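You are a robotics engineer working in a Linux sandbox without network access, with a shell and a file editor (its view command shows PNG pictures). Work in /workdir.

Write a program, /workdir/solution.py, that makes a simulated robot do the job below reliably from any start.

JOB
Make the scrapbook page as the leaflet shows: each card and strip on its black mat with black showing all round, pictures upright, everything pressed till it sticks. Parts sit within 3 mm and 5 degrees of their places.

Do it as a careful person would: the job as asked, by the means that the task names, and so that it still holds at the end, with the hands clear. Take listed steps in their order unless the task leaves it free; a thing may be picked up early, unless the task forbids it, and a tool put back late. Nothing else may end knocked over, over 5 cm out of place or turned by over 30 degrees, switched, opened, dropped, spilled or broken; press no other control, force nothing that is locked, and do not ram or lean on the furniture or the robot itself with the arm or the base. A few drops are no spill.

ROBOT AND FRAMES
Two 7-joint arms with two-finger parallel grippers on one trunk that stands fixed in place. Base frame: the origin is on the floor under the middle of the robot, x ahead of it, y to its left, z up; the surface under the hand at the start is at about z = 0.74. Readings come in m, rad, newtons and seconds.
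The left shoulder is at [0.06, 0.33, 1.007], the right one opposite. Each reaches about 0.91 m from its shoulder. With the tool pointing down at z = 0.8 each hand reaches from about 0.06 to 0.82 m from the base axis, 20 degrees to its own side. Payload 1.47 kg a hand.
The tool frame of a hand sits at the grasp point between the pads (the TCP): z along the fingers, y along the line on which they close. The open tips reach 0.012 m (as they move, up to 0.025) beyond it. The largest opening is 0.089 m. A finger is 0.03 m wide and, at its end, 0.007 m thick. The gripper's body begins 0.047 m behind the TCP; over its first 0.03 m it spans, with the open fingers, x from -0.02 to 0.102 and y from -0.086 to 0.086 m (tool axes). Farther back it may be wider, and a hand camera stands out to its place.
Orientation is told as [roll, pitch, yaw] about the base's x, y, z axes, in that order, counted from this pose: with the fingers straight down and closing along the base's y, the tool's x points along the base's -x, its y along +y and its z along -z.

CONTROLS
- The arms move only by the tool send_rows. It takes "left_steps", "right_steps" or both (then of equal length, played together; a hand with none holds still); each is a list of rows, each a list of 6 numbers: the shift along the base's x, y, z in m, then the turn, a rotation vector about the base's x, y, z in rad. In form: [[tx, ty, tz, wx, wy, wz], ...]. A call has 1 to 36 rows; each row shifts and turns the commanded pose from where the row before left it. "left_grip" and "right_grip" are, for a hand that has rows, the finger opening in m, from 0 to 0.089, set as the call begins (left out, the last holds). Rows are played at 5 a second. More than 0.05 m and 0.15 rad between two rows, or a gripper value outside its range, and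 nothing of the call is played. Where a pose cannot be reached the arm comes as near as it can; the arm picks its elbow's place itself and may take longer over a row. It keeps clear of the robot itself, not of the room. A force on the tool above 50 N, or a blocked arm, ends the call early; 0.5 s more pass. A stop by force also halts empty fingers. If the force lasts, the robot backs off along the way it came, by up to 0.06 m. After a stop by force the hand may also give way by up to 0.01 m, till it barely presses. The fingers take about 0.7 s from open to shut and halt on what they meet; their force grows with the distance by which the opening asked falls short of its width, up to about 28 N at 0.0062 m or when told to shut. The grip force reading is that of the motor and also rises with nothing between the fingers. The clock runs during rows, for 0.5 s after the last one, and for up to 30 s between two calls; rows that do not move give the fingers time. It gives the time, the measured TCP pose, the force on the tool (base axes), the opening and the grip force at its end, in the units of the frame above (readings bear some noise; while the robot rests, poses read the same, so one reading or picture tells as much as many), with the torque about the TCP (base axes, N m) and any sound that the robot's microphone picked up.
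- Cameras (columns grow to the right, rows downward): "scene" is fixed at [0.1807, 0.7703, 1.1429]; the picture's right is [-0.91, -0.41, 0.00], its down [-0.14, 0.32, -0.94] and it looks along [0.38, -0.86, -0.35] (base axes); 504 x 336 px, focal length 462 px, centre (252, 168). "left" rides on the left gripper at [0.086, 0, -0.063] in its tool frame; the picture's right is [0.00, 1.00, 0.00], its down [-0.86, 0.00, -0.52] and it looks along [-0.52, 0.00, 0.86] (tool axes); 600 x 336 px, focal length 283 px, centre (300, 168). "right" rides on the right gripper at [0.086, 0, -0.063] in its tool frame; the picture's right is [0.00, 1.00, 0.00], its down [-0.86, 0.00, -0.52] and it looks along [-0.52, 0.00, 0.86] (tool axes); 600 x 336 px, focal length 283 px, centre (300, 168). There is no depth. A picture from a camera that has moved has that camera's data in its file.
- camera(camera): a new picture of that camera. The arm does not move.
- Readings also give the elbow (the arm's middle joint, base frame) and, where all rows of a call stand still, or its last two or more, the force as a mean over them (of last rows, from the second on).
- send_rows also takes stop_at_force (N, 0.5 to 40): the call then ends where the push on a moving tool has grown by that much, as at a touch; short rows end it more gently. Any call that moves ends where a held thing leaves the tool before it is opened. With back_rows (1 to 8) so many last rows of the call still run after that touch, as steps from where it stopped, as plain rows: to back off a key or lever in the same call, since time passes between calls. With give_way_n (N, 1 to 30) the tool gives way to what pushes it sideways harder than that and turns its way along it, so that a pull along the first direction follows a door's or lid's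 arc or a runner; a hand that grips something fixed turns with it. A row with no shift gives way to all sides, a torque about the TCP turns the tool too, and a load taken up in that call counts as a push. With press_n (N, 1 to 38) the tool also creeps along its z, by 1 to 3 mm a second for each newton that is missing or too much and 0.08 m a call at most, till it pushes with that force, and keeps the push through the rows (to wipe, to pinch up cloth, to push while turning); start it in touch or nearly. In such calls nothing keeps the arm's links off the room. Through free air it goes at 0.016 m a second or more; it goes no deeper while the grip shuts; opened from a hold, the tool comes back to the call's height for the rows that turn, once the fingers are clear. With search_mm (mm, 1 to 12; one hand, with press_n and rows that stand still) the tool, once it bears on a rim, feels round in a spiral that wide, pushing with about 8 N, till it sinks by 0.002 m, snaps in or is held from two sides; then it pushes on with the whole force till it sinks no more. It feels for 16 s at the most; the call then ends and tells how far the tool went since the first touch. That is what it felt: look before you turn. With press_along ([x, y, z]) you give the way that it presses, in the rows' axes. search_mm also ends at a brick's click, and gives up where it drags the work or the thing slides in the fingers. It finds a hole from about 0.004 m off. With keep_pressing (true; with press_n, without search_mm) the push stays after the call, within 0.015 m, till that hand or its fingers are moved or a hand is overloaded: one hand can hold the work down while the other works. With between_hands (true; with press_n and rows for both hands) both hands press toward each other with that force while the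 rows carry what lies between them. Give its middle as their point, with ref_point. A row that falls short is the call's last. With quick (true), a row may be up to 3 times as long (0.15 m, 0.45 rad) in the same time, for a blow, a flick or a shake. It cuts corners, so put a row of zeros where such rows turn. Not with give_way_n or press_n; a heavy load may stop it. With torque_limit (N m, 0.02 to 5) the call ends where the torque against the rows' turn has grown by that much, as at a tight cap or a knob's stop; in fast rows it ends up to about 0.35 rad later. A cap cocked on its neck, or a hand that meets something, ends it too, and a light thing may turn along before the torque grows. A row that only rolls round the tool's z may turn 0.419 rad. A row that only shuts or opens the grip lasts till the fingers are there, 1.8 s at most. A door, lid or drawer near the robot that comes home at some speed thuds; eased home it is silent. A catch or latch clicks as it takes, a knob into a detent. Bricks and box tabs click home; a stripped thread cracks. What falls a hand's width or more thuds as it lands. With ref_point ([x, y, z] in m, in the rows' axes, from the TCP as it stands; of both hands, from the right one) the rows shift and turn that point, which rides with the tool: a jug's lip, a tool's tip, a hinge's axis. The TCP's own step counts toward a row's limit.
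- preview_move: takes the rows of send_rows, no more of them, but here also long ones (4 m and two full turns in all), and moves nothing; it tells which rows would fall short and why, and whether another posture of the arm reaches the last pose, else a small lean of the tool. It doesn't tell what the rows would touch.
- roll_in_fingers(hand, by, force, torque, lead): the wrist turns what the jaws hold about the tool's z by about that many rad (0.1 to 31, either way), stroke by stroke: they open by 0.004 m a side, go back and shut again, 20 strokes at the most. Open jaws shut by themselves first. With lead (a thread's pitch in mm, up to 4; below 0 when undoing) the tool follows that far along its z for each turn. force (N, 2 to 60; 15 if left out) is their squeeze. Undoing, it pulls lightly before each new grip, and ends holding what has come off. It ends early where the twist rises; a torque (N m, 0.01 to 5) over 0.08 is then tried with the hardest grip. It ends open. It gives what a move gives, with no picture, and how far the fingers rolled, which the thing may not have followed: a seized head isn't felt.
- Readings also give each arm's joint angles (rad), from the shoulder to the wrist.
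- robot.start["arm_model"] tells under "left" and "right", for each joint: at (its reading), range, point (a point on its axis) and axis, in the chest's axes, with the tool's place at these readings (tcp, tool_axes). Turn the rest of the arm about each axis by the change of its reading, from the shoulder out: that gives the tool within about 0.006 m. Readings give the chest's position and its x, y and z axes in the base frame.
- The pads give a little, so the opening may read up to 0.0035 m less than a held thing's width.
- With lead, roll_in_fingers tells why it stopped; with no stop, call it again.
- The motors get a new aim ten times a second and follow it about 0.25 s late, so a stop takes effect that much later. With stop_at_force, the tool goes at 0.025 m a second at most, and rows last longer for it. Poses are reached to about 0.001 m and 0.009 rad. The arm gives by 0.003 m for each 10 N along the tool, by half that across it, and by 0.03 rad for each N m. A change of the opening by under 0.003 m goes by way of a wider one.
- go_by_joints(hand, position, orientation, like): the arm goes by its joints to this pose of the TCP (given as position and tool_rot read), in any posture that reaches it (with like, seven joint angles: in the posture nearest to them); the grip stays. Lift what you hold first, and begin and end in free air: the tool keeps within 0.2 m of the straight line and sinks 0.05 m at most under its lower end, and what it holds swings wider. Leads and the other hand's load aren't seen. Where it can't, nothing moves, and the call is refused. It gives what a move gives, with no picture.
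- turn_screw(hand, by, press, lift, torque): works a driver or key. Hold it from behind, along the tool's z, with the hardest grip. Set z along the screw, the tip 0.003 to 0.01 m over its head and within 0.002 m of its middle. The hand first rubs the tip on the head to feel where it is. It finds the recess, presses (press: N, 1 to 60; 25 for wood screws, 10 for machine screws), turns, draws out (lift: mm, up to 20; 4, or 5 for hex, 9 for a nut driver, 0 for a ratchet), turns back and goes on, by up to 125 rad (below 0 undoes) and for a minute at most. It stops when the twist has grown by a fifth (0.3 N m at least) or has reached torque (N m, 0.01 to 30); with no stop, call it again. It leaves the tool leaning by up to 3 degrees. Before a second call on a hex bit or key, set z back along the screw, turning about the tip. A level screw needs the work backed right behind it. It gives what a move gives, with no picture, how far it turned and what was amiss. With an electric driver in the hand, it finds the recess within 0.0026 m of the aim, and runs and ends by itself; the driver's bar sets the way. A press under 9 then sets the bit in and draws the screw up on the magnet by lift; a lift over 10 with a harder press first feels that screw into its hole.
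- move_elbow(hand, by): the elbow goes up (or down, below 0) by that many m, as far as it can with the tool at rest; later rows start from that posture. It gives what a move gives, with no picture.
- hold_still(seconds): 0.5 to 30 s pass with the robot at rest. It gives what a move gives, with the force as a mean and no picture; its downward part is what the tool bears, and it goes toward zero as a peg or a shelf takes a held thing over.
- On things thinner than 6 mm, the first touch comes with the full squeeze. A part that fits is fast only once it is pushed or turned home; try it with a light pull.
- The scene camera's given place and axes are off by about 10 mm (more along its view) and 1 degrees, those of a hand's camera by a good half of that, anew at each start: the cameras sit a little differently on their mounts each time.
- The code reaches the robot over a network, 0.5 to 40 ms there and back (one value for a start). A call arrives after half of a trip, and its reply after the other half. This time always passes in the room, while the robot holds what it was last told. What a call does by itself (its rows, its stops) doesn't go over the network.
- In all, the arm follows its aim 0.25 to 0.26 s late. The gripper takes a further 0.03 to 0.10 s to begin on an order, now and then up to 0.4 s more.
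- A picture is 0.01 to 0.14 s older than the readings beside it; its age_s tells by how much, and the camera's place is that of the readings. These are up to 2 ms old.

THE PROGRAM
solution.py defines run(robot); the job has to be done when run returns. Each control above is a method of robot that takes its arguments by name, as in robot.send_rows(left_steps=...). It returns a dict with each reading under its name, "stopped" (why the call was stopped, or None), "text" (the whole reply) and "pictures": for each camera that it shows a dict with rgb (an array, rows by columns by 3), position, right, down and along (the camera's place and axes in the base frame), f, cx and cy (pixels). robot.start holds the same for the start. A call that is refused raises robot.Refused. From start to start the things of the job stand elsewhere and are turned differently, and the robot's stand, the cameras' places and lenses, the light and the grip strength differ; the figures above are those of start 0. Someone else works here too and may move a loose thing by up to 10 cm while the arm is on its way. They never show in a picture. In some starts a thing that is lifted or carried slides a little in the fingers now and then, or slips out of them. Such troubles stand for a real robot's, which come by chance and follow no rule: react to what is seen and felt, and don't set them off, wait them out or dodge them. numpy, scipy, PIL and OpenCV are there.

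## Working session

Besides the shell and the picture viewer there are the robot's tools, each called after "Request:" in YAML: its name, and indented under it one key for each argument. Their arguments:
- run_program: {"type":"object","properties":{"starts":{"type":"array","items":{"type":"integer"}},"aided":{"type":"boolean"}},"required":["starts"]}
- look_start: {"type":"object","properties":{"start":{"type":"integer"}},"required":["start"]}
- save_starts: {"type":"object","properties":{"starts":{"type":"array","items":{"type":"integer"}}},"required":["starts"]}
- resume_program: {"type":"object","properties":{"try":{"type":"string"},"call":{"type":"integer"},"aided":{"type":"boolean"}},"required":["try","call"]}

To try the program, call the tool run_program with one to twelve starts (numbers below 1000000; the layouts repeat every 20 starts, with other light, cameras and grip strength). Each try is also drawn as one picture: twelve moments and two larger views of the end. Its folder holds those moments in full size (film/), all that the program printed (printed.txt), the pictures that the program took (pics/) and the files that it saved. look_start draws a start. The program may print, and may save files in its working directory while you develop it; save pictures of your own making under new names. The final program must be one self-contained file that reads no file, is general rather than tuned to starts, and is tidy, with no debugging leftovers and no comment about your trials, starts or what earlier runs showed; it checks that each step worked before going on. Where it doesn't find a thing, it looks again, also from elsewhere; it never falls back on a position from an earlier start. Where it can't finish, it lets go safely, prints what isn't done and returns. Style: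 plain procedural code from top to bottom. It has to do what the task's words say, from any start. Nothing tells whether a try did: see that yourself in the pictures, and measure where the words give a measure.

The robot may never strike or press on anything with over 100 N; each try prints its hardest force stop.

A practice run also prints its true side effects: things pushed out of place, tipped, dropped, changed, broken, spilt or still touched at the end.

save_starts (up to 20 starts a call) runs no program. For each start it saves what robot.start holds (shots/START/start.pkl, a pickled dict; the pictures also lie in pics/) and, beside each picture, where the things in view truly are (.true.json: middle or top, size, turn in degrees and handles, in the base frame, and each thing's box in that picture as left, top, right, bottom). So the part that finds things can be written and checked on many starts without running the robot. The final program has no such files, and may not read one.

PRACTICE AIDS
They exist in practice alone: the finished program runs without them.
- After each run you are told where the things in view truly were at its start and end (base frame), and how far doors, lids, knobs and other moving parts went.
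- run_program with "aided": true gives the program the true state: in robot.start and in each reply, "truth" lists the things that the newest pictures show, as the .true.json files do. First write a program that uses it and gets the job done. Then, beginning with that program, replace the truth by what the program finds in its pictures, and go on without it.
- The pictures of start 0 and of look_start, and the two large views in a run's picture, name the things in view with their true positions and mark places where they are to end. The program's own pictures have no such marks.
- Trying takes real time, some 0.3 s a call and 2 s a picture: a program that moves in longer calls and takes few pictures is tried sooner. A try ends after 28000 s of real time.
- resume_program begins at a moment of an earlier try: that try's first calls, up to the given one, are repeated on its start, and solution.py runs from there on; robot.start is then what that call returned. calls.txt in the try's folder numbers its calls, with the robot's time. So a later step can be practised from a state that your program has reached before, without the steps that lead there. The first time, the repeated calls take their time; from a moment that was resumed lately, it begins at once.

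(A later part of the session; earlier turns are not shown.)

View /workdir/v/all_scene0.png

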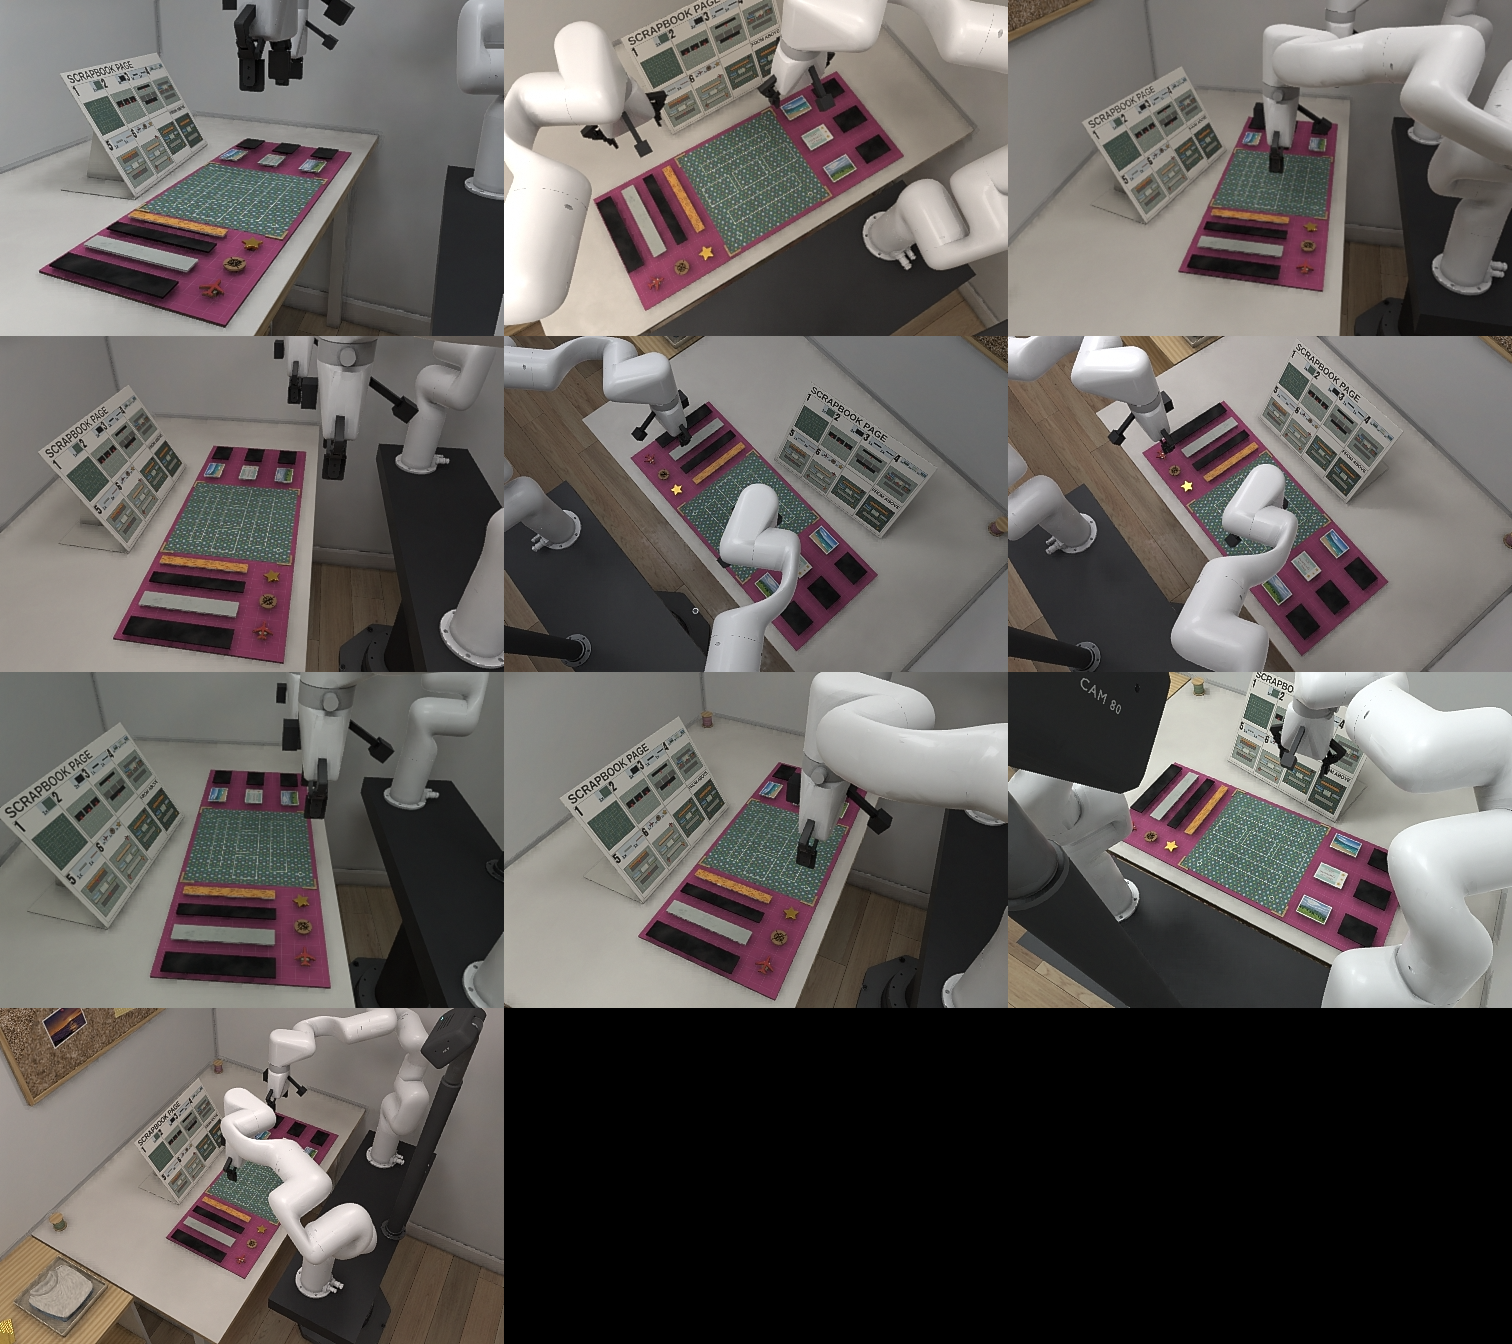

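View /workdir/v/all_scene1.png

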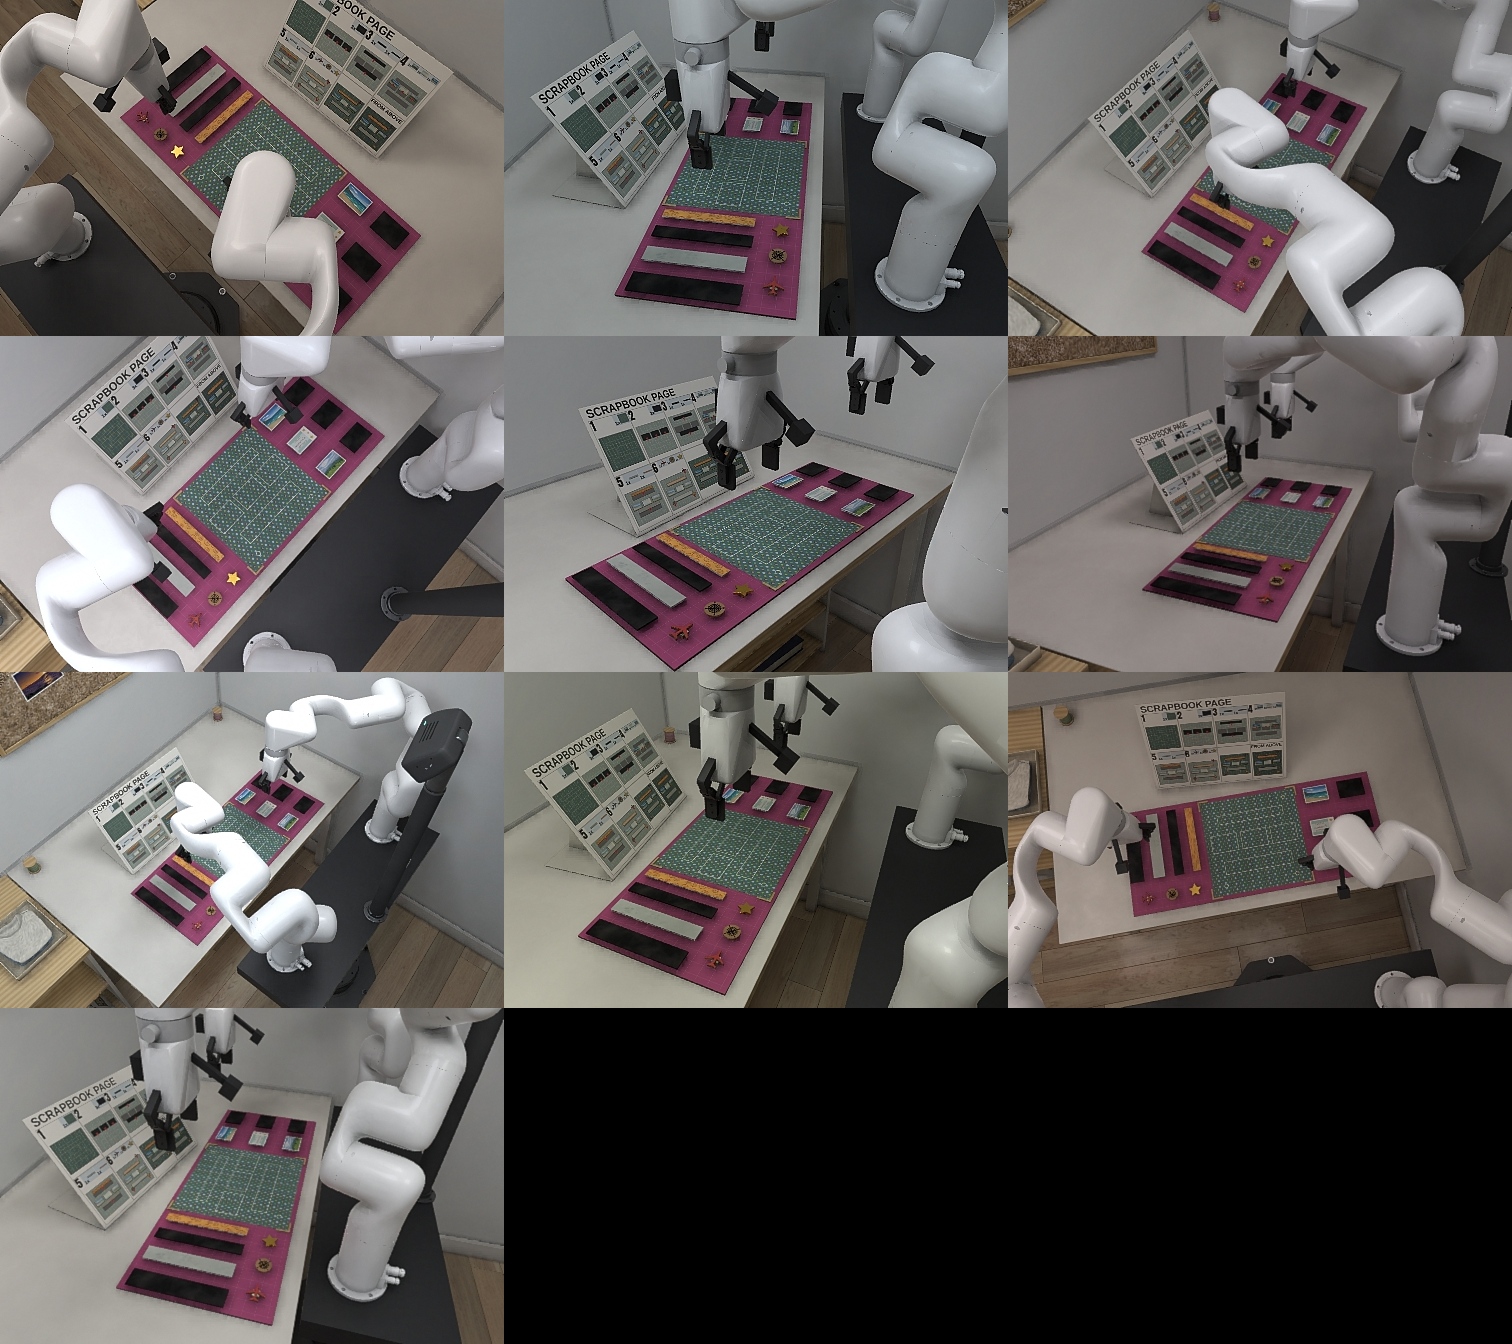

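```bash
cd /workdir; python3 -c "
import json,pickle,numpy as np
for i in range(20):
    d=pickle.load(open(f'shots/{i}/start.pkl','rb'))
    th={}
    for c in ['scene','left','right']:
      for t in json.load(open(f'shots/{i}/pics/000_{c}.true.json'))['things']:
        th[(t['name'],tuple(t['centre']))]=t
    b=[t for t in th.values() if t['name']=='pink project board'][0]
    l=[t for t in th.values() if 'leaflet' in t['name']]
    rel=sorted((t['name'],round(t['centre'][0]-b['centre'][0],3),round(t['centre'][1]-b['centre'][1],3),t['yaw']) for t in th.values() if 'leaflet' not in t['name'])
    print(i,b['centre'],(l[0]['centre'],l[0]['yaw']) if l else None,d['left_position'],d['right_position'],d['left_tool_rot'],d['chest position'],[round(d['pictures'][c]['f']) for c in ['scene','left','right']],len(rel),hash(str(rel))%1000, d['left_width'])
print(set(t['name'] for t in th.values()))
"
```

```text
0 [0.58, -0.06, 0.747] ([0.896, -0.152, 0.873], -83.0) [0.41, 0.2147, 1.0551] [0.5333, -0.2446, 0.9794] [0.0, 0.0, 0.0] [-0.0001, 0.0001, 1.0071] [462, 283, 283] 15 363 0.0889
1 [0.38, -0.11, 0.747] ([0.712, -0.187, 0.873], -88.0) [0.4961, 0.0959, 1.0458] [0.4023, -0.2289, 1.0578] [0.0, 0.0, 0.0] [0.0, -0.0001, 1.0067] [399, 283, 283] 15 363 0.0887
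2 [0.53, 0.04, 0.747] None [0.4884, 0.288, 0.9844] [0.3886, -0.0477, 1.0475] [0.0, 0.0, 0.002] [-0.0001, -0.0, 1.0071] [462, 283, 283] 15 363 0.0887
3 [0.58, 0.04, 0.747] None [0.3634, 0.2861, 1.088] [0.4494, -0.1105, 1.0451] [0.0, 0.0, 0.002] [-0.0, 0.0001, 1.007] [386, 283, 283] 15 363 0.0886
4 [0.53, -0.01, 0.747] None [0.48, 0.2349, 1.0007] [0.4314, -0.1679, 1.0545] [0.0, -0.002, 0.002] [0.0003, 0.0, 1.0071] [462, 283, 283] 15 363 0.0886
5 [0.53, 0.04, 0.747] None [0.3831, 0.259, 1.0699] [0.4566, -0.0756, 0.9887] [0.0, -0.002, 0.001] [-0.0001, 0.0001, 1.0069] [462, 283, 283] 15 363 0.0887
6 [0.53, -0.06, 0.747] None [0.4239, 0.1853, 1.0519] [0.4316, -0.167, 1.0031] [0.0, 0.0, 0.0] [0.0001, -0.0, 1.0069] [378, 283, 283] 15 363 0.0888
7 [0.58, 0.09, 0.747] None [0.423, 0.326, 1.0242] [0.4494, -0.1102, 1.0115] [0.0, 0.0, 0.0] [-0.0, 0.0001, 1.0068] [380, 283, 283] 15 363 0.089
8 [0.38, 0.09, 0.747] ([0.695, 0.121, 0.873], -100.0) [0.4256, 0.508, 1.0798] [0.4625, 0.0153, 1.0243] [0.0, 0.0, 0.0] [-0.0, 0.0, 1.007] [376, 283, 283] 14 579 0.0889
9 [0.43, 0.04, 0.747] ([0.745, 0.088, 0.873], -88.0) [0.3704, 0.2777, 1.0879] [0.4474, -0.1172, 1.0329] [0.0, 0.002, 0.0] [-0.0001, 0.0, 1.0069] [462, 283, 283] 15 363 0.0887
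10 [0.53, 0.09, 0.747] None [0.4283, 0.3187, 1.0328] [0.3905, -0.0287, 1.058] [0.0, 0.0, 0.0] [0.0, -0.0001, 1.0071] [408, 283, 283] 15 363 0.0885
11 [0.43, 0.04, 0.747] ([0.744, -0.002, 0.873], -96.0) [0.4294, 0.317, 1.0085] [0.3881, -0.0517, 1.0593] [0.0, 0.0, 0.0] [0.0, -0.0001, 1.007] [400, 283, 283] 15 363 0.089
12 [0.48, -0.06, 0.747] ([0.81, -0.024, 0.873], -92.0) [0.422, 0.1902, 1.0462] [0.4735, -0.2201, 0.9946] [0.0, 0.0, 0.002] [-0.0001, -0.0001, 1.0072] [462, 283, 283] 15 363 0.089
13 [0.38, 0.04, 0.747] ([0.707, 0.044, 0.873], -89.0) [0.4197, 0.3303, 1.0435] [0.4578, -0.0674, 1.0025] [0.0, 0.0, 0.0] [-0.0, 0.0002, 1.0071] [389, 283, 283] 15 363 0.0889
14 [0.58, -0.06, 0.747] None [0.4368, 0.1522, 1.0025] [0.4261, -0.1806, 1.0449] [0.0, 0.0, 0.0] [0.0, -0.0, 1.0071] [462, 283, 283] 15 363 0.0887
15 [0.48, -0.01, 0.747] ([0.783, -0.106, 0.873], -93.0) [0.4635, 0.2081, 1.021] [0.5138, -0.21, 0.9837] [0.0, 0.0, 0.0] [-0.0, 0.0002, 1.0069] [462, 283, 283] 15 363 0.0888
16 [0.48, 0.09, 0.747] ([0.781, 0.216, 0.873], -93.0) [0.43, 0.3166, 1.0289] [0.3897, -0.0382, 1.0636] [0.0, 0.0, 0.0] [0.0001, 0.0001, 1.0069] [462, 283, 283] 15 363 0.0887
17 [0.53, -0.06, 0.747] None [0.4176, 0.1991, 1.0583] [0.4373, -0.1507, 1.0314] [0.0, 0.0, 0.0] [-0.0001, 0.0001, 1.007] [399, 283, 283] 15 363 0.0886
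18 [0.58, -0.01, 0.747] ([0.885, 0.052, 0.873], -95.0) [0.5767, 0.3149, 1.0113] [0.4273, -0.1775, 1.0103] [0.0, 0.0, 0.002] [0.0001, 0.0, 1.0071] [462, 283, 283] 15 363 0.089
19 [0.38, 0.09, 0.747] ([0.706, 0.126, 0.873], -101.0) [0.415, 0.3855, 1.0879] [0.4628, 0.0055, 1.0419] [0.0, 0.0, 0.0] [0.0, 0.0001, 1.007] [368, 283, 283] 15 363 0.0887
{'gold chipboard star', 'small beach print', 'orange pattern strip', 'brown chipboard compass', 'small hills print', 'pink project board', 'red chipboard aeroplane', 'broad black strip', 'polka-dot album page', 'scrapbook page leaflet', 'thin black strip', 'grey marbled band', 'motto card', 'small black mat'}
```

Request:
look_start:
  start: 18

```text
t: 0.0
left_position: [0.5767, 0.3149, 1.0113]
left_tool_rot: [0.0, 0.0, 0.002]
left_ft_force: [0.3, 0.4, -0.8]
left_wrist_torque: [-0.03, -0.02, -0.02]
left_width: 0.089
left_finger_force: 0.1
left_joint angles: [2.012, -0.866, -1.449, 1.688, -0.859, 1.587, -2.531]
left_elbow: [0.2026, 0.5074, 1.2025]
right_position: [0.4273, -0.1775, 1.0103]
right_tool_rot: [0.0, 0.0, 0.0]
right_ft_force: [0.7, -0.1, -0.5]
right_wrist_torque: [0.02, 0.01, -0.01]
right_width: 0.0887
right_finger_force: 0.1
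right_joint angles: [1.433, -0.454, -0.885, 2.178, -0.361, 1.283, -2.435]
right_elbow: [0.087, -0.4324, 1.2861]
chest position: [0.0001, 0.0, 1.0071]
chest axes: [[1.0, 0.0004, 0.0], [-0.0004, 1.0, 0.0], [0.0, 0.0, 1.0]]
pictures: runs/002_start18/pics/000_scene.png, runs/002_start18/pics/000_right.png, runs/002_start18/pics/000_left.png
```

```bash
cd /workdir; python3 -c "
from PIL import Image
M=Image.new('RGB',(1200,672*2))
for i,c in enumerate(['scene','right']):
    im=Image.open(f'runs/002_start18/pics/000_{c}.png'); M.paste(im.resize((im.width*2,im.height*2),Image.LANCZOS),(0,672*i))
M.save('v/a.png')
"
cat > solution.py <<'E'
import numpy as np
from scipy.spatial.transform import Rotation as Rot
def run(robot):
    r=robot.start
    def go(h,p,rv):
        nonlocal r
        cur=np.array(r[h+'_position']); R0=Rot.from_euler('xyz',r[h+'_tool_rot'])
        d=np.array(p)-cur; w=(Rot.from_euler('xyz',rv)*R0.inv()).as_rotvec()
        n=int(max(np.linalg.norm(d)/0.04,np.linalg.norm(w)/0.12))+1
        r=robot.send_rows(**{h+'_steps':[list(d/n)+list(w/n)]*n})
        print(r['text'], list(r['pictures']))
    # start 18 : leaflet at .885,.052
    go('right',[0.5,-0.1,1.0],[0,0,0])
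    go('right',[0.66,0.05,0.97],[0,-0.55,0])
    robot.camera(camera='right')
    for y in (0.15,0.05,-0.05):
        go('right',[0.76,y,0.96],[0,-0.55,0])
        robot.camera(camera='right')
        go('right',[0.73,y,0.85],[0,-0.55,0])
        robot.camera(camera='right')
E
sed -i 's/    # start 18.*/    go("left",[0.4,0.5,1.05],[0,0,0])/' solution.py
```

```text
(no output)
```

View /workdir/v/a.png

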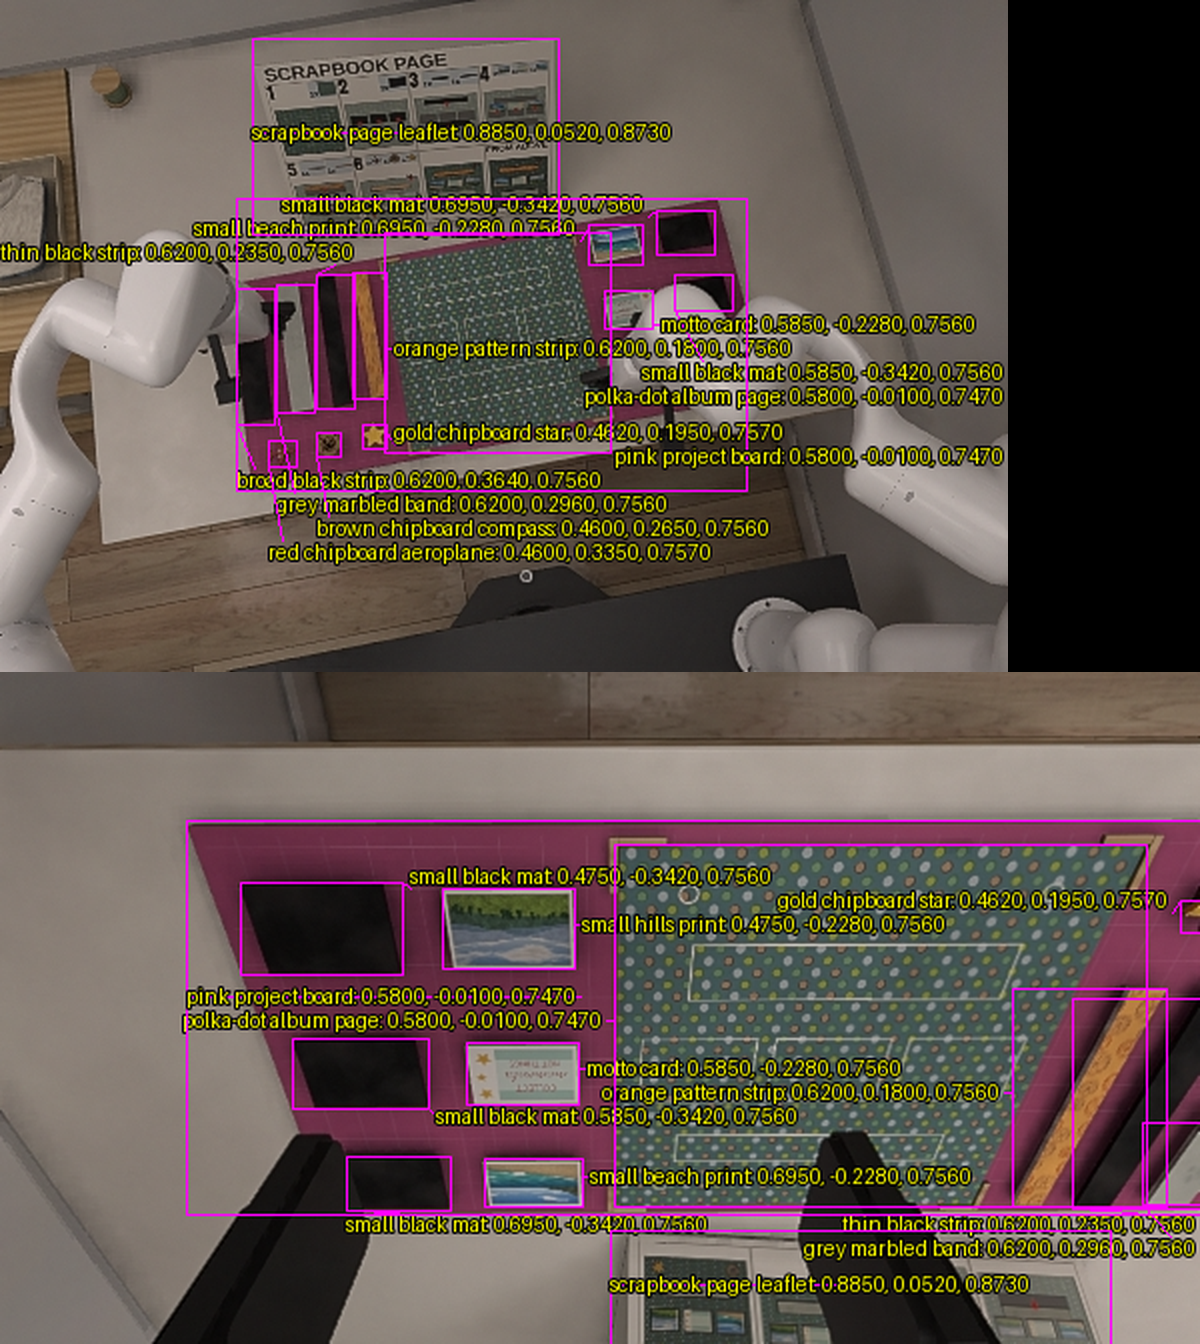

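Request:
run_program:
  starts: [18]
  aided: true

```text
start 18: the program ran to its end; ended at 15 s after 16 calls; force stops 0; side effects: none; picture: runs/003_start18/film.png
truly, at the start (base frame, m): thin black strip middle [0.62, 0.235, 0.756], turned 0.0 degrees; orange pattern strip middle [0.62, 0.18, 0.756], turned 0.0 degrees; small black mat middle [0.695, -0.342, 0.756], turned -90.0 degrees; small beach print middle [0.695, -0.228, 0.756], turned -90.0 degrees; small black mat middle [0.585, -0.342, 0.756], turned -90.0 degrees; motto card middle [0.585, -0.228, 0.756], turned -90.0 degrees; small black mat middle [0.475, -0.342, 0.756], turned -90.0 degrees; small hills print middle [0.475, -0.228, 0.756], turned -90.0 degrees; broad black strip middle [0.62, 0.364, 0.756], turned 0.0 degrees; grey marbled band middle [0.62, 0.296, 0.756], turned 0.0 degrees; gold chipboard star middle [0.462, 0.195, 0.757], turned -90.0 degrees; brown chipboard compass middle [0.46, 0.265, 0.756], turned -90.0 degrees; red chipboard aeroplane middle [0.46, 0.335, 0.757], turned -90.0 degrees; polka-dot album page middle [0.58, -0.01, 0.747], turned -90.0 degrees; pink project board middle [0.58, -0.01, 0.747], turned -90.0 degrees; scrapbook page leaflet middle [0.885, 0.052, 0.873], turned -95.0 degrees
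truly, at the end (base frame, m): thin black strip middle [0.62, 0.235, 0.756], turned 0.0 degrees; orange pattern strip middle [0.62, 0.18, 0.756], turned 0.0 degrees; small black mat middle [0.695, -0.342, 0.756], turned -90.0 degrees; small beach print middle [0.695, -0.228, 0.756], turned -90.0 degrees; small black mat middle [0.585, -0.342, 0.756], turned -90.0 degrees; motto card middle [0.585, -0.228, 0.756], turned -90.0 degrees; small black mat middle [0.475, -0.342, 0.756], turned -90.0 degrees; small hills print middle [0.475, -0.228, 0.756], turned -90.0 degrees; broad black strip middle [0.62, 0.364, 0.756], turned 0.0 degrees; grey marbled band middle [0.62, 0.296, 0.756], turned 0.0 degrees; gold chipboard star middle [0.462, 0.195, 0.757], turned -90.0 degrees; brown chipboard compass middle [0.46, 0.265, 0.756], turned -90.0 degrees; red chipboard aeroplane middle [0.46, 0.335, 0.757], turned -90.0 degrees; scrapbook page leaflet middle [0.885, 0.052, 0.873], turned -95.0 degrees; polka-dot album page middle [0.58, -0.01, 0.747], turned -90.0 degrees; pink project board middle [0.58, -0.01, 0.747], turned -90.0 degrees
ut the tool's z of: [5.934, -0.524]
chest position: [0.0002, 0.0001, 1.0071]
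chest axes: [[1.0, 0.0, -0.0001], [0.0, 1.0, -0.0001], [0.0001, 0.0001, 1.0]] []
t: 12.5
left_position: [0.4002, 0.4983, 1.0503]
left_tool_rot: [0.0, 0.0, 0.002]
left_ft_force: [0.2, 0.5, -0.9]
left_wrist_torque: [-0.02, 0.04, 0.02]
left_width: 0.089
left_finger_force: 0.0
left_joint angles: [1.183, -1.101, -0.963, 2.058, -0.853, 1.81, -2.8]
left_elbow: [0.0064, 0.5777, 1.1649]
right_position: [0.7309, 0.0496, 0.852]
right_tool_rot: [-0.004, -0.553, -0.002]
right_ft_force: [-0.3, 0.1, 0.9]
right_wrist_torque: [-0.04, 0.01, -0.02]
right_width: 0.0887
right_finger_force: 0.0
right_joint angles: [1.019, 1.04, -0.717, 1.22, 0.428, 0.599, -2.702]
right_elbow: [0.2328, -0.1146, 1.122]
right joints allow a turn about the tool's z of: [5.934, -0.873]
chest position: [0.0001, 0.0, 1.0071]
chest axes: [[1.0, 0.0, 0.0], [0.0, 1.0, 0.0], [0.0, 0.0, 1.0]] []
t: 14.0
left_position: [0.4002, 0.4982, 1.0504]
left_tool_rot: [0.0, 0.0, 0.002]
left_ft_force: [-0.3, -0.1, 0.1]
left_wrist_torque: [0.02, 0.02, 0.0]
left_width: 0.089
left_finger_force: 0.0
left_joint angles: [1.183, -1.101, -0.963, 2.058, -0.853, 1.81, -2.8]
left_elbow: [0.0064, 0.5777, 1.1649]
right_position: [0.7601, -0.0487, 0.9597]
right_tool_rot: [-0.004, -0.551, 0.0]
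right_ft_force: [-0.4, 1.1, 0.0]
right_wrist_torque: [-0.01, -0.05, 0.01]
right_width: 0.0887
right_finger_force: 0.0
right_joint angles: [0.92, 0.813, -0.744, 1.292, 0.412, 0.696, -2.901]
right_elbow: [0.235, -0.1598, 1.1815]
right joints allow a turn about the tool's z of: [6.283, -0.524]
chest position: [0.0001, 0.0, 1.0071]
chest axes: [[1.0, -0.0001, 0.0], [0.0001, 1.0, 0.0], [0.0, 0.0, 1.0]] []
t: 15.3
left_position: [0.4002, 0.4982, 1.0504]
left_tool_rot: [0.0, 0.0, 0.002]
left_ft_force: [0.0, -0.3, -0.1]
left_wrist_torque: [0.0, -0.02, 0.02]
left_width: 0.089
left_finger_force: 0.0
left_joint angles: [1.183, -1.101, -0.963, 2.058, -0.853, 1.81, -2.8]
left_elbow: [0.0064, 0.5777, 1.1649]
right_position: [0.7293, -0.0519, 0.8509]
right_tool_rot: [0.007, -0.551, -0.004]
right_ft_force: [0.7, -1.6, 0.2]
right_wrist_torque: [-0.02, -0.02, -0.02]
right_width: 0.0887
right_finger_force: 0.1
right_joint angles: [0.873, 0.798, -0.545, 1.571, 0.274, 0.372, -2.803]
right_elbow: [0.2344, -0.1625, 1.1803]
right joints allow a turn about the tool's z of: [6.283, -0.873]
chest position: [0.0001, 0.0, 1.0071]
chest axes: [[1.0, 0.0, 0.0], [0.0, 1.0, 0.0], [0.0, 0.0, 1.0]] []
```

```bash
cd /workdir; ls runs/003_start18 runs/003_start18/pics; cat runs/003_start18/calls.txt; python3 -c "
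from PIL import Image
import glob
fs=sorted(glob.glob('runs/003_start18/pics/*right.png'))[-7:]
M=Image.new('RGB',(1800,336*3))
for i,f in enumerate(fs): M.paste(Image.open(f).rotate(180),((i%3)*600,(i//3)*336))
M.save('v/a.png')
"
```

```text
runs/003_start18:
calls.txt
film
film.png
pics
printed.txt
solution.py

runs/003_start18/pics:
000_left.json
000_left.png
000_right.json
000_right.png
000_scene.json
000_scene.png
005_right.json
005_right.png
007_right.json
007_right.png
009_right.json
009_right.png
011_right.json
011_right.png
014_right.json
014_right.png
016_right.json
016_right.png
018_right.json
018_right.png
1 2.0 s send_rows
2 3.8 s send_rows
3 6.3 s send_rows
4 6.3 s camera
5 7.7 s send_rows
6 7.7 s camera
7 9.1 s send_rows
8 9.1 s camera
9 10.5 s send_rows
10 10.5 s camera
11 12.5 s send_rows
12 12.5 s camera
13 14.0 s send_rows
14 14.0 s camera
15 15.3 s send_rows
16 15.3 s camera
```

View /workdir/v/a.png

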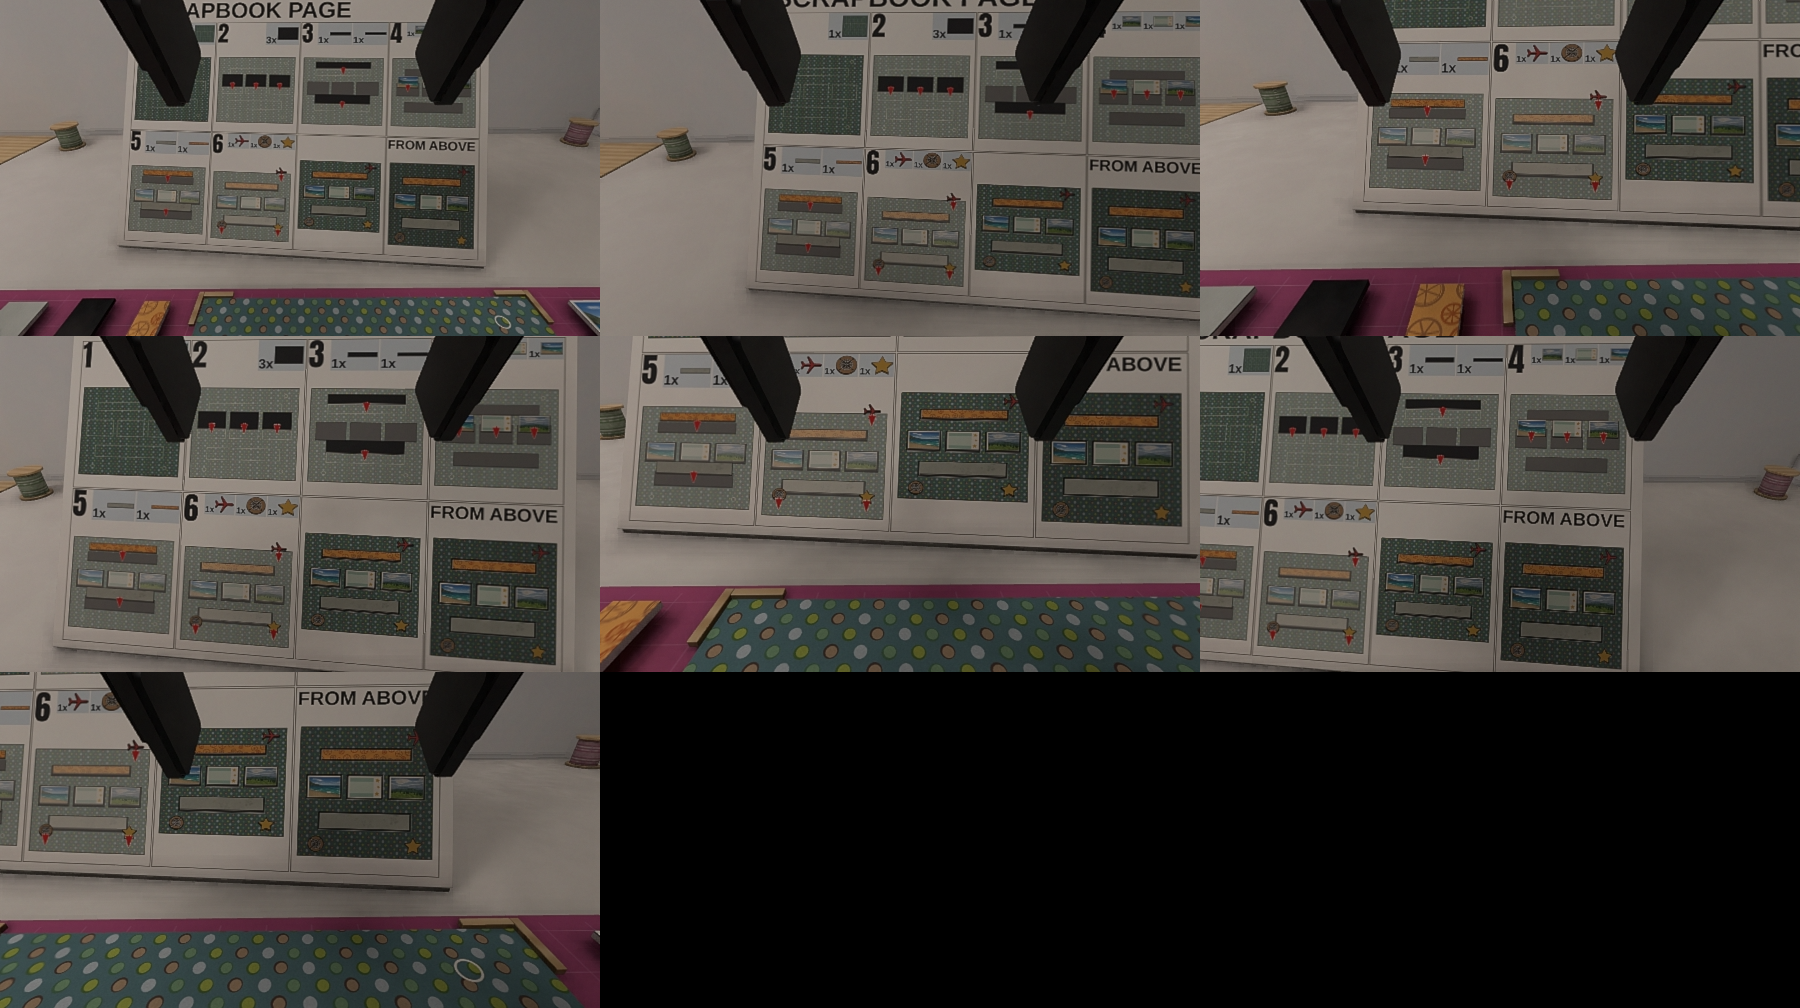

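```bash
cd /workdir; cat > lib0.py <<'E'
import numpy as np, pickle
from scipy.spatial.transform import Rotation as Rot
S={}
def go(robot,h,p,rv,grip=None,step=0.04,**kw):
    r=S['r']
    cur=np.array(r[h+'_position']); R0=Rot.from_euler('xyz',r[h+'_tool_rot'])
    d=np.array(p)-cur; w=(Rot.from_euler('xyz',rv)*R0.inv()).as_rotvec()
    n=int(max(np.linalg.norm(d)/step,np.linalg.norm(w)/0.12))+1
    a={h+'_steps':[list(d/n)+list(w/n)]*n}
    if grip is not None: a[h+'_grip']=grip
    S['r']=r=robot.send_rows(**a,**kw)
    print('go',h,np.round(p,4),rv,'->',r[h+'_position'],r[h+'_tool_rot'],r[h+'_ft_force'],r[h+'_width'],r['stopped'])
    return r
def rows(robot,h,rs,grip=None,**kw):
    a={h+'_steps':rs}
    if grip is not None: a[h+'_grip']=grip
    S['r']=r=robot.send_rows(**a,**kw)
    print('rows',h,r['t'],r[h+'_position'],r[h+'_tool_rot'],r[h+'_ft_force'],r[h+'_wrist_torque'],r[h+'_width'],r[h+'_finger_force'],r['stopped'],[l for l in r['text'].split('\n') if not l.startswith(('left','right','chest','t:'))])
    return r
LOG=[]
def pic(robot,h,tag=''):
    robot.hold_still(seconds=0.5)
    r=robot.camera(camera=h)
    LOG.append((tag,h,r)); pickle.dump(LOG,open('log.pkl','wb'))
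    return r
E
cat lib0.py > solution.py; cat >> solution.py <<'E'
def run(robot):
    S['r']=robot.start
    print(robot.start['truth'][0])
    # start 13 board .38,.04 ; leaflet .707,.044 yaw -89
    go(robot,'left',[0.3,0.55,1.05],[0,0,0])
    go(robot,'right',[0.5,-0.11,0.95],[0,-0.55,0])
    go(robot,'right',[0.615,-0.11,0.845],[0,-0.55,0]); r=pic(robot,'right','leaf')
    print(r.keys()); print(r['text'])
    go(robot,'right',[0.615,-0.01,0.845],[0,-0.55,0]); pic(robot,'right','leaf')
    go(robot,'right',[0.615,0.09,0.845],[0,-0.55,0]); pic(robot,'right','leaf')
    go(robot,'right',[0.5,0.09,0.95],[0,0,0])
    # low views
    go(robot,'right',[0.45,-0.235,0.79],[0,-0.3,0]); pic(robot,'right','low')
    go(robot,'right',[0.45,-0.235,0.9],[0,0,0])
    go(robot,'right',[0.3,0.0,0.9],[0,0,0]);
    # touch
    for w in (0.089,0.075,0.066,0.058,0.05,0.042,0.035,0.028,0.02,0.01,0.0):
        go(robot,'right',[0.36,0.0,0.782],[0,0,0],grip=w)
        rows(robot,'right',[[0]*6]*4)
        rows(robot,'right',[[0,0,-0.001,0,0,0]]*30,stop_at_force=3)
        r=robot.hold_still(seconds=1); S['r']=r; print('   held',w,r['right_position'],r['right_ft_force'],r['right_width'])
        go(robot,'right',[0.36,0.0,0.782],[0,0,0])
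    go(robot,'right',[0.3,-0.3,1.0],[0,0,0],grip=0.089)
    go(robot,'left',[0.32,0.31,0.9],[0,0,0])
    go(robot,'left',[0.32,0.31,0.80],[0,0,0]); pic(robot,'left','low')
    go(robot,'left',[0.32,0.31,0.79],[0,-0.4,0]); pic(robot,'left','low')
    go(robot,'left',[0.40,0.31,0.79],[0,-0.4,0]); pic(robot,'left','low')
    go(robot,'left',[0.40,0.25,0.85],[0,0,-1.57]);
    go(robot,'left',[0.42,0.36,0.79],[0,-0.4,-1.57]); pic(robot,'left','low')
    go(robot,'left',[0.27,0.33,0.79],[0,-0.4,-1.57]); pic(robot,'left','low')
    go(robot,'left',[0.27,0.33,0.9],[0,0,-1.57])
E
```

```text
(no output)
```

Request:
run_program:
  starts: [13]
  aided: true

```text
start 13: the program ran to its end; ended at 130 s after 91 calls; force stops 0; side effects: none; picture: runs/004_start13/film.png
truly, at the start (base frame, m): thin black strip middle [0.42, 0.285, 0.756], turned 0.0 degrees; orange pattern strip middle [0.42, 0.23, 0.756], turned 0.0 degrees; small black mat middle [0.495, -0.292, 0.756], turned -90.0 degrees; small beach print middle [0.495, -0.178, 0.756], turned -90.0 degrees; small black mat middle [0.385, -0.292, 0.756], turned -90.0 degrees; motto card middle [0.385, -0.178, 0.756], turned -90.0 degrees; small black mat middle [0.275, -0.292, 0.756], turned -90.0 degrees; small hills print middle [0.275, -0.178, 0.756], turned -90.0 degrees; broad black strip middle [0.42, 0.414, 0.756], turned 0.0 degrees; grey marbled band middle [0.42, 0.346, 0.756], turned 0.0 degrees; gold chipboard star middle [0.262, 0.245, 0.757], turned -90.0 degrees; brown chipboard compass middle [0.26, 0.315, 0.756], turned -90.0 degrees; red chipboard aeroplane middle [0.26, 0.385, 0.757], turned -90.0 degrees; polka-dot album page middle [0.38, 0.04, 0.747], turned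 -90.0 degrees; pink project board middle [0.38, 0.04, 0.747], turned -90.0 degrees; scrapbook page leaflet middle [0.707, 0.044, 0.873], turned -89.0 degrees
truly, at the end (base frame, m): thin black strip middle [0.42, 0.285, 0.756], turned 0.0 degrees; orange pattern strip middle [0.42, 0.23, 0.756], turned 0.0 degrees; small black mat middle [0.495, -0.292, 0.756], turned -90.0 degrees; small beach print middle [0.495, -0.178, 0.756], turned -90.0 degrees; small black mat middle [0.385, -0.292, 0.756], turned -90.0 degrees; motto card middle [0.385, -0.178, 0.756], turned -90.0 degrees; small black mat middle [0.275, -0.292, 0.756], turned -90.0 degrees; small hills print middle [0.275, -0.178, 0.756], turned -90.0 degrees; broad black strip middle [0.42, 0.414, 0.756], turned 0.0 degrees; grey marbled band middle [0.42, 0.346, 0.756], turned 0.0 degrees; gold chipboard star middle [0.262, 0.245, 0.757], turned -90.0 degrees; brown chipboard compass middle [0.26, 0.315, 0.756], turned -90.0 degrees; red chipboard aeroplane middle [0.26, 0.385, 0.757], turned -90.0 degrees; pink project board middle [0.38, 0.04, 0.747], turned -90.0 degrees; polka-dot album page middle [0.38, 0.04, 0.747], turned -90.0 degrees; scrapbook page leaflet middle [0.707, 0.044, 0.873], turned -89.0 degrees
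0005, 0.7734] [0.002, 0.009, -0.002] [0.4, 0.2, 0.2] [-0.03, 0.02, 0.0] 0.0102 0.0 stopped in row 11 (right hand): the force on the tool changed by as much as was asked; the commanded pose now lies on the row's line, as far along as the tool got ["stopped in row 11 (right hand): the force on the tool changed by as much as was asked; the commanded pose now lies on the row's line, as far along as the tool got"]
   held 0.01 [0.3612, 0.0005, 0.7734] [-0.2, 0.0, 0.0] 0.0102
go right [0.36  0.    0.782] [0, 0, 0] -> [0.36, -0.0005, 0.7819] [0.0, -0.003, 0.007] [-0.3, -0.1, 0.3] 0.0102 None
go right [0.36  0.    0.782] [0, 0, 0] -> [0.36, -0.0004, 0.7819] [0.0, -0.003, -0.002] [-0.2, -0.4, 0.0] 0.0 None
rows right 105.4 [0.3599, -0.0004, 0.7819] [0.0, -0.003, -0.002] [-0.9, -0.6, -0.3] [0.02, -0.02, 0.0] 0.0 23.0 None []
rows right 108.5 [0.3599, 0.0001, 0.7723] [0.0, -0.003, -0.002] [0.6, -0.3, 0.3] [-0.02, -0.01, -0.01] 0.0 21.9 stopped in row 13 (right hand): the force on the tool changed by as much as was asked; the commanded pose now lies on the row's line, as far along as the tool got ["stopped in row 13 (right hand): the force on the tool changed by as much as was asked; the commanded pose now lies on the row's line, as far along as the tool got"]
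   held 0.0 [0.3599, 0.0001, 0.7723] [0.6, 0.6, -0.1] 0.0
go right [0.36  0.    0.782] [0, 0, 0] -> [0.3596, 0.0, 0.7816] [-0.005, 0.002, -0.002] [0.6, -0.8, 0.3] 0.0 None
go right [ 0.3 -0.3  1. ] [0, 0, 0] -> [0.2997, -0.2993, 0.9982] [0.005, -0.003, 0.004] [0.8, -0.3, -0.1] 0.0887 None
go left [0.32 0.31 0.9 ] [0, 0, 0] -> [0.3198, 0.3115, 0.8998] [0.0, 0.0, 0.002] [1.1, 0.0, 0.2] 0.0889 None
go left [0.32 0.31 0.8 ] [0, 0, 0] -> [0.3206, 0.3087, 0.8002] [0.0, 0.002, 0.0] [0.1, -0.1, 0.9] 0.0889 None
go left [0.32 0.31 0.79] [0, -0.4, 0] -> [0.3197, 0.3104, 0.7909] [0.0, -0.405, -0.007] [-1.1, 0.0, 0.3] 0.0889 None
go left [0.4  0.31 0.79] [0, -0.4, 0] -> [0.4002, 0.3103, 0.7892] [0.002, -0.391, 0.002] [0.4, 0.5, -0.9] 0.0889 None
go left [0.4  0.25 0.85] [0, 0, -1.57] -> [0.3997, 0.2712, 0.8283] [0.071, -0.138, -1.024] [0.5, 0.7, -0.3] 0.0889 None
go left [0.42 0.36 0.79] [0, -0.4, -1.57] -> [0.3998, 0.2714, 0.8283] [0.073, -0.134, -1.023] [-0.2, -0.4, 0.8] 0.0889 None
go left [0.27 0.33 0.79] [0, -0.4, -1.57] -> [0.3997, 0.2714, 0.8282] [0.073, -0.134, -1.023] [-0.2, -0.2, 0.0] 0.0889 None
go left [0.27 0.33 0.9 ] [0, 0, -1.57] -> [0.3984, 0.2713, 0.8283] [0.073, -0.134, -1.023] [0.1, 0.3, 0.3] 0.0889 None
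```

```bash
cd /workdir; ls runs/004_start13; grep -E "held|^\{|dict_keys|allow" runs/004_start13/printed.txt | cut -c1-700; grep -A1 "rows right" runs/004_start13/printed.txt | grep stopped | cut -c1-130; python3 -c "
from PIL import Image
import glob
fs=sorted(glob.glob('runs/004_start13/pics/*right.png'))[1:]+sorted(glob.glob('runs/004_start13/pics/*left.png'))[1:]
print(fs)
M=Image.new('RGB',(1800,1008))
M.paste(Image.open(fs[0]).rotate(180).resize((1800,1008),Image.LANCZOS)); M.save('v/a.png')
M=Image.new('RGB',(1800,504*3))
for i,f in enumerate(fs[2:8]): M.paste(Image.open(f).rotate(180).resize((900,504),Image.LANCZOS),((i%2)*900,(i//2)*504))
M.save('v/b.png')
"
```

```text
calls.txt
film
film.png
log.pkl
pics
printed.txt
solution.py
{'name': 'thin black strip', 'centre': [0.42, 0.285, 0.756], 'size': [0.211, 0.03, 0.004], 'yaw': 0.0, 'tilt': 0, 'foot_top_z': [0.754, 0.758]}
dict_keys(['stopped', 'text', 'taken', 'truth', 'pictures'])
   held 0.089 [0.3612, 0.0015, 0.7605] [-1.1, 0.0, 0.7] 0.0891
   held 0.075 [0.3612, -0.0006, 0.7653] [0.1, -0.2, 0.5] 0.0749
   held 0.066 [0.361, 0.0003, 0.7678] [0.0, -0.3, 0.3] 0.0658
   held 0.058 [0.3604, 0.0004, 0.7693] [0.1, -0.9, 1.8] 0.0578
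   held 0.05 [0.3602, 0.0009, 0.7711] [0.2, 0.4, 0.8] 0.05
   held 0.042 [0.3615, 0.0004, 0.772] [0.6, 0.5, 0.6] 0.0418
   held 0.035 [0.3608, -0.0006, 0.7729] [-0.1, 0.2, -0.1] 0.0349
   held 0.028 [0.3605, -0.0004, 0.7731] [-0.7, -0.5, 0.5] 0.0282
   held 0.02 [0.3599, -0.0004, 0.7733] [-0.2, -0.1, -0.5] 0.0203
   held 0.01 [0.3612, 0.0005, 0.7734] [-0.2, 0.0, 0.0] 0.0102
   held 0.0 [0.3599, 0.0001, 0.7723] [0.6, 0.6, -0.1] 0.0
rows right 29.1 [0.3612, 0.0015, 0.7605] [-0.002, 0.001, -0.003] [-0.8, 0.1, 0.8] [0.05, -0.01, -0.01] 0.0891 0.1 stopped in row 2
rows right 38.3 [0.3612, -0.0006, 0.7653] [-0.002, 0.001, 0.005] [0.9, -0.9, 1.6] [0.06, -0.02, 0.03] 0.0749 0.1 stopped in row 20
rows right 47.2 [0.361, 0.0003, 0.7678] [-0.003, -0.002, -0.001] [0.5, -0.3, 0.7] [0.04, -0.01, 0.01] 0.0658 0.1 stopped in row 18
rows right 55.4 [0.3604, 0.0004, 0.7693] [-0.002, -0.002, 0.002] [0.1, -0.8, 1.2] [0.03, 0.0, 0.03] 0.0578 0.2 stopped in row 15 (
rows right 63.5 [0.3602, 0.001, 0.7711] [0.002, 0.0, 0.0] [0.5, 0.4, 0.4] [-0.03, -0.01, -0.01] 0.05 0.1 stopped in row 14 (right 
rows right 71.0 [0.3615, 0.0005, 0.772] [0.002, 0.0, 0.0] [0.8, -0.3, 1.5] [-0.01, 0.01, -0.01] 0.0418 0.1 stopped in row 13 (righ
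rows right 78.3 [0.3608, -0.0006, 0.7729] [-0.005, 0.0, 0.0] [0.3, -0.1, 0.6] [-0.04, -0.01, -0.02] 0.0349 0.0 stopped in row 13 (
rows right 85.8 [0.3606, -0.0004, 0.7731] [0.005, -0.002, 0.0] [-0.5, 0.4, 0.0] [0.01, 0.0, -0.02] 0.0282 0.0 stopped in row 11 (r
rows right 93.3 [0.36, -0.0004, 0.7732] [0.0, -0.004, -0.002] [-0.1, 0.2, 0.5] [-0.01, 0.01, 0.02] 0.0203 0.0 stopped in row 11 (r
rows right 100.7 [0.3612, 0.0005, 0.7734] [0.002, 0.009, -0.002] [0.4, 0.2, 0.2] [-0.03, 0.02, 0.0] 0.0102 0.0 stopped in row 11 (
rows right 108.5 [0.3599, 0.0001, 0.7723] [0.0, -0.003, -0.002] [0.6, -0.3, 0.3] [-0.02, -0.01, -0.01] 0.0 21.9 stopped in row 13 
['runs/004_start13/pics/006_right.png', 'runs/004_start13/pics/009_right.png', 'runs/004_start13/pics/013_right.png', 'runs/004_start13/pics/018_right.png', 'runs/004_start13/pics/093_left.png', 'runs/004_start13/pics/096_left.png', 'runs/004_start13/pics/100_left.png', 'runs/004_start13/pics/104_left.png', 'runs/004_start13/pics/107_left.png']
```

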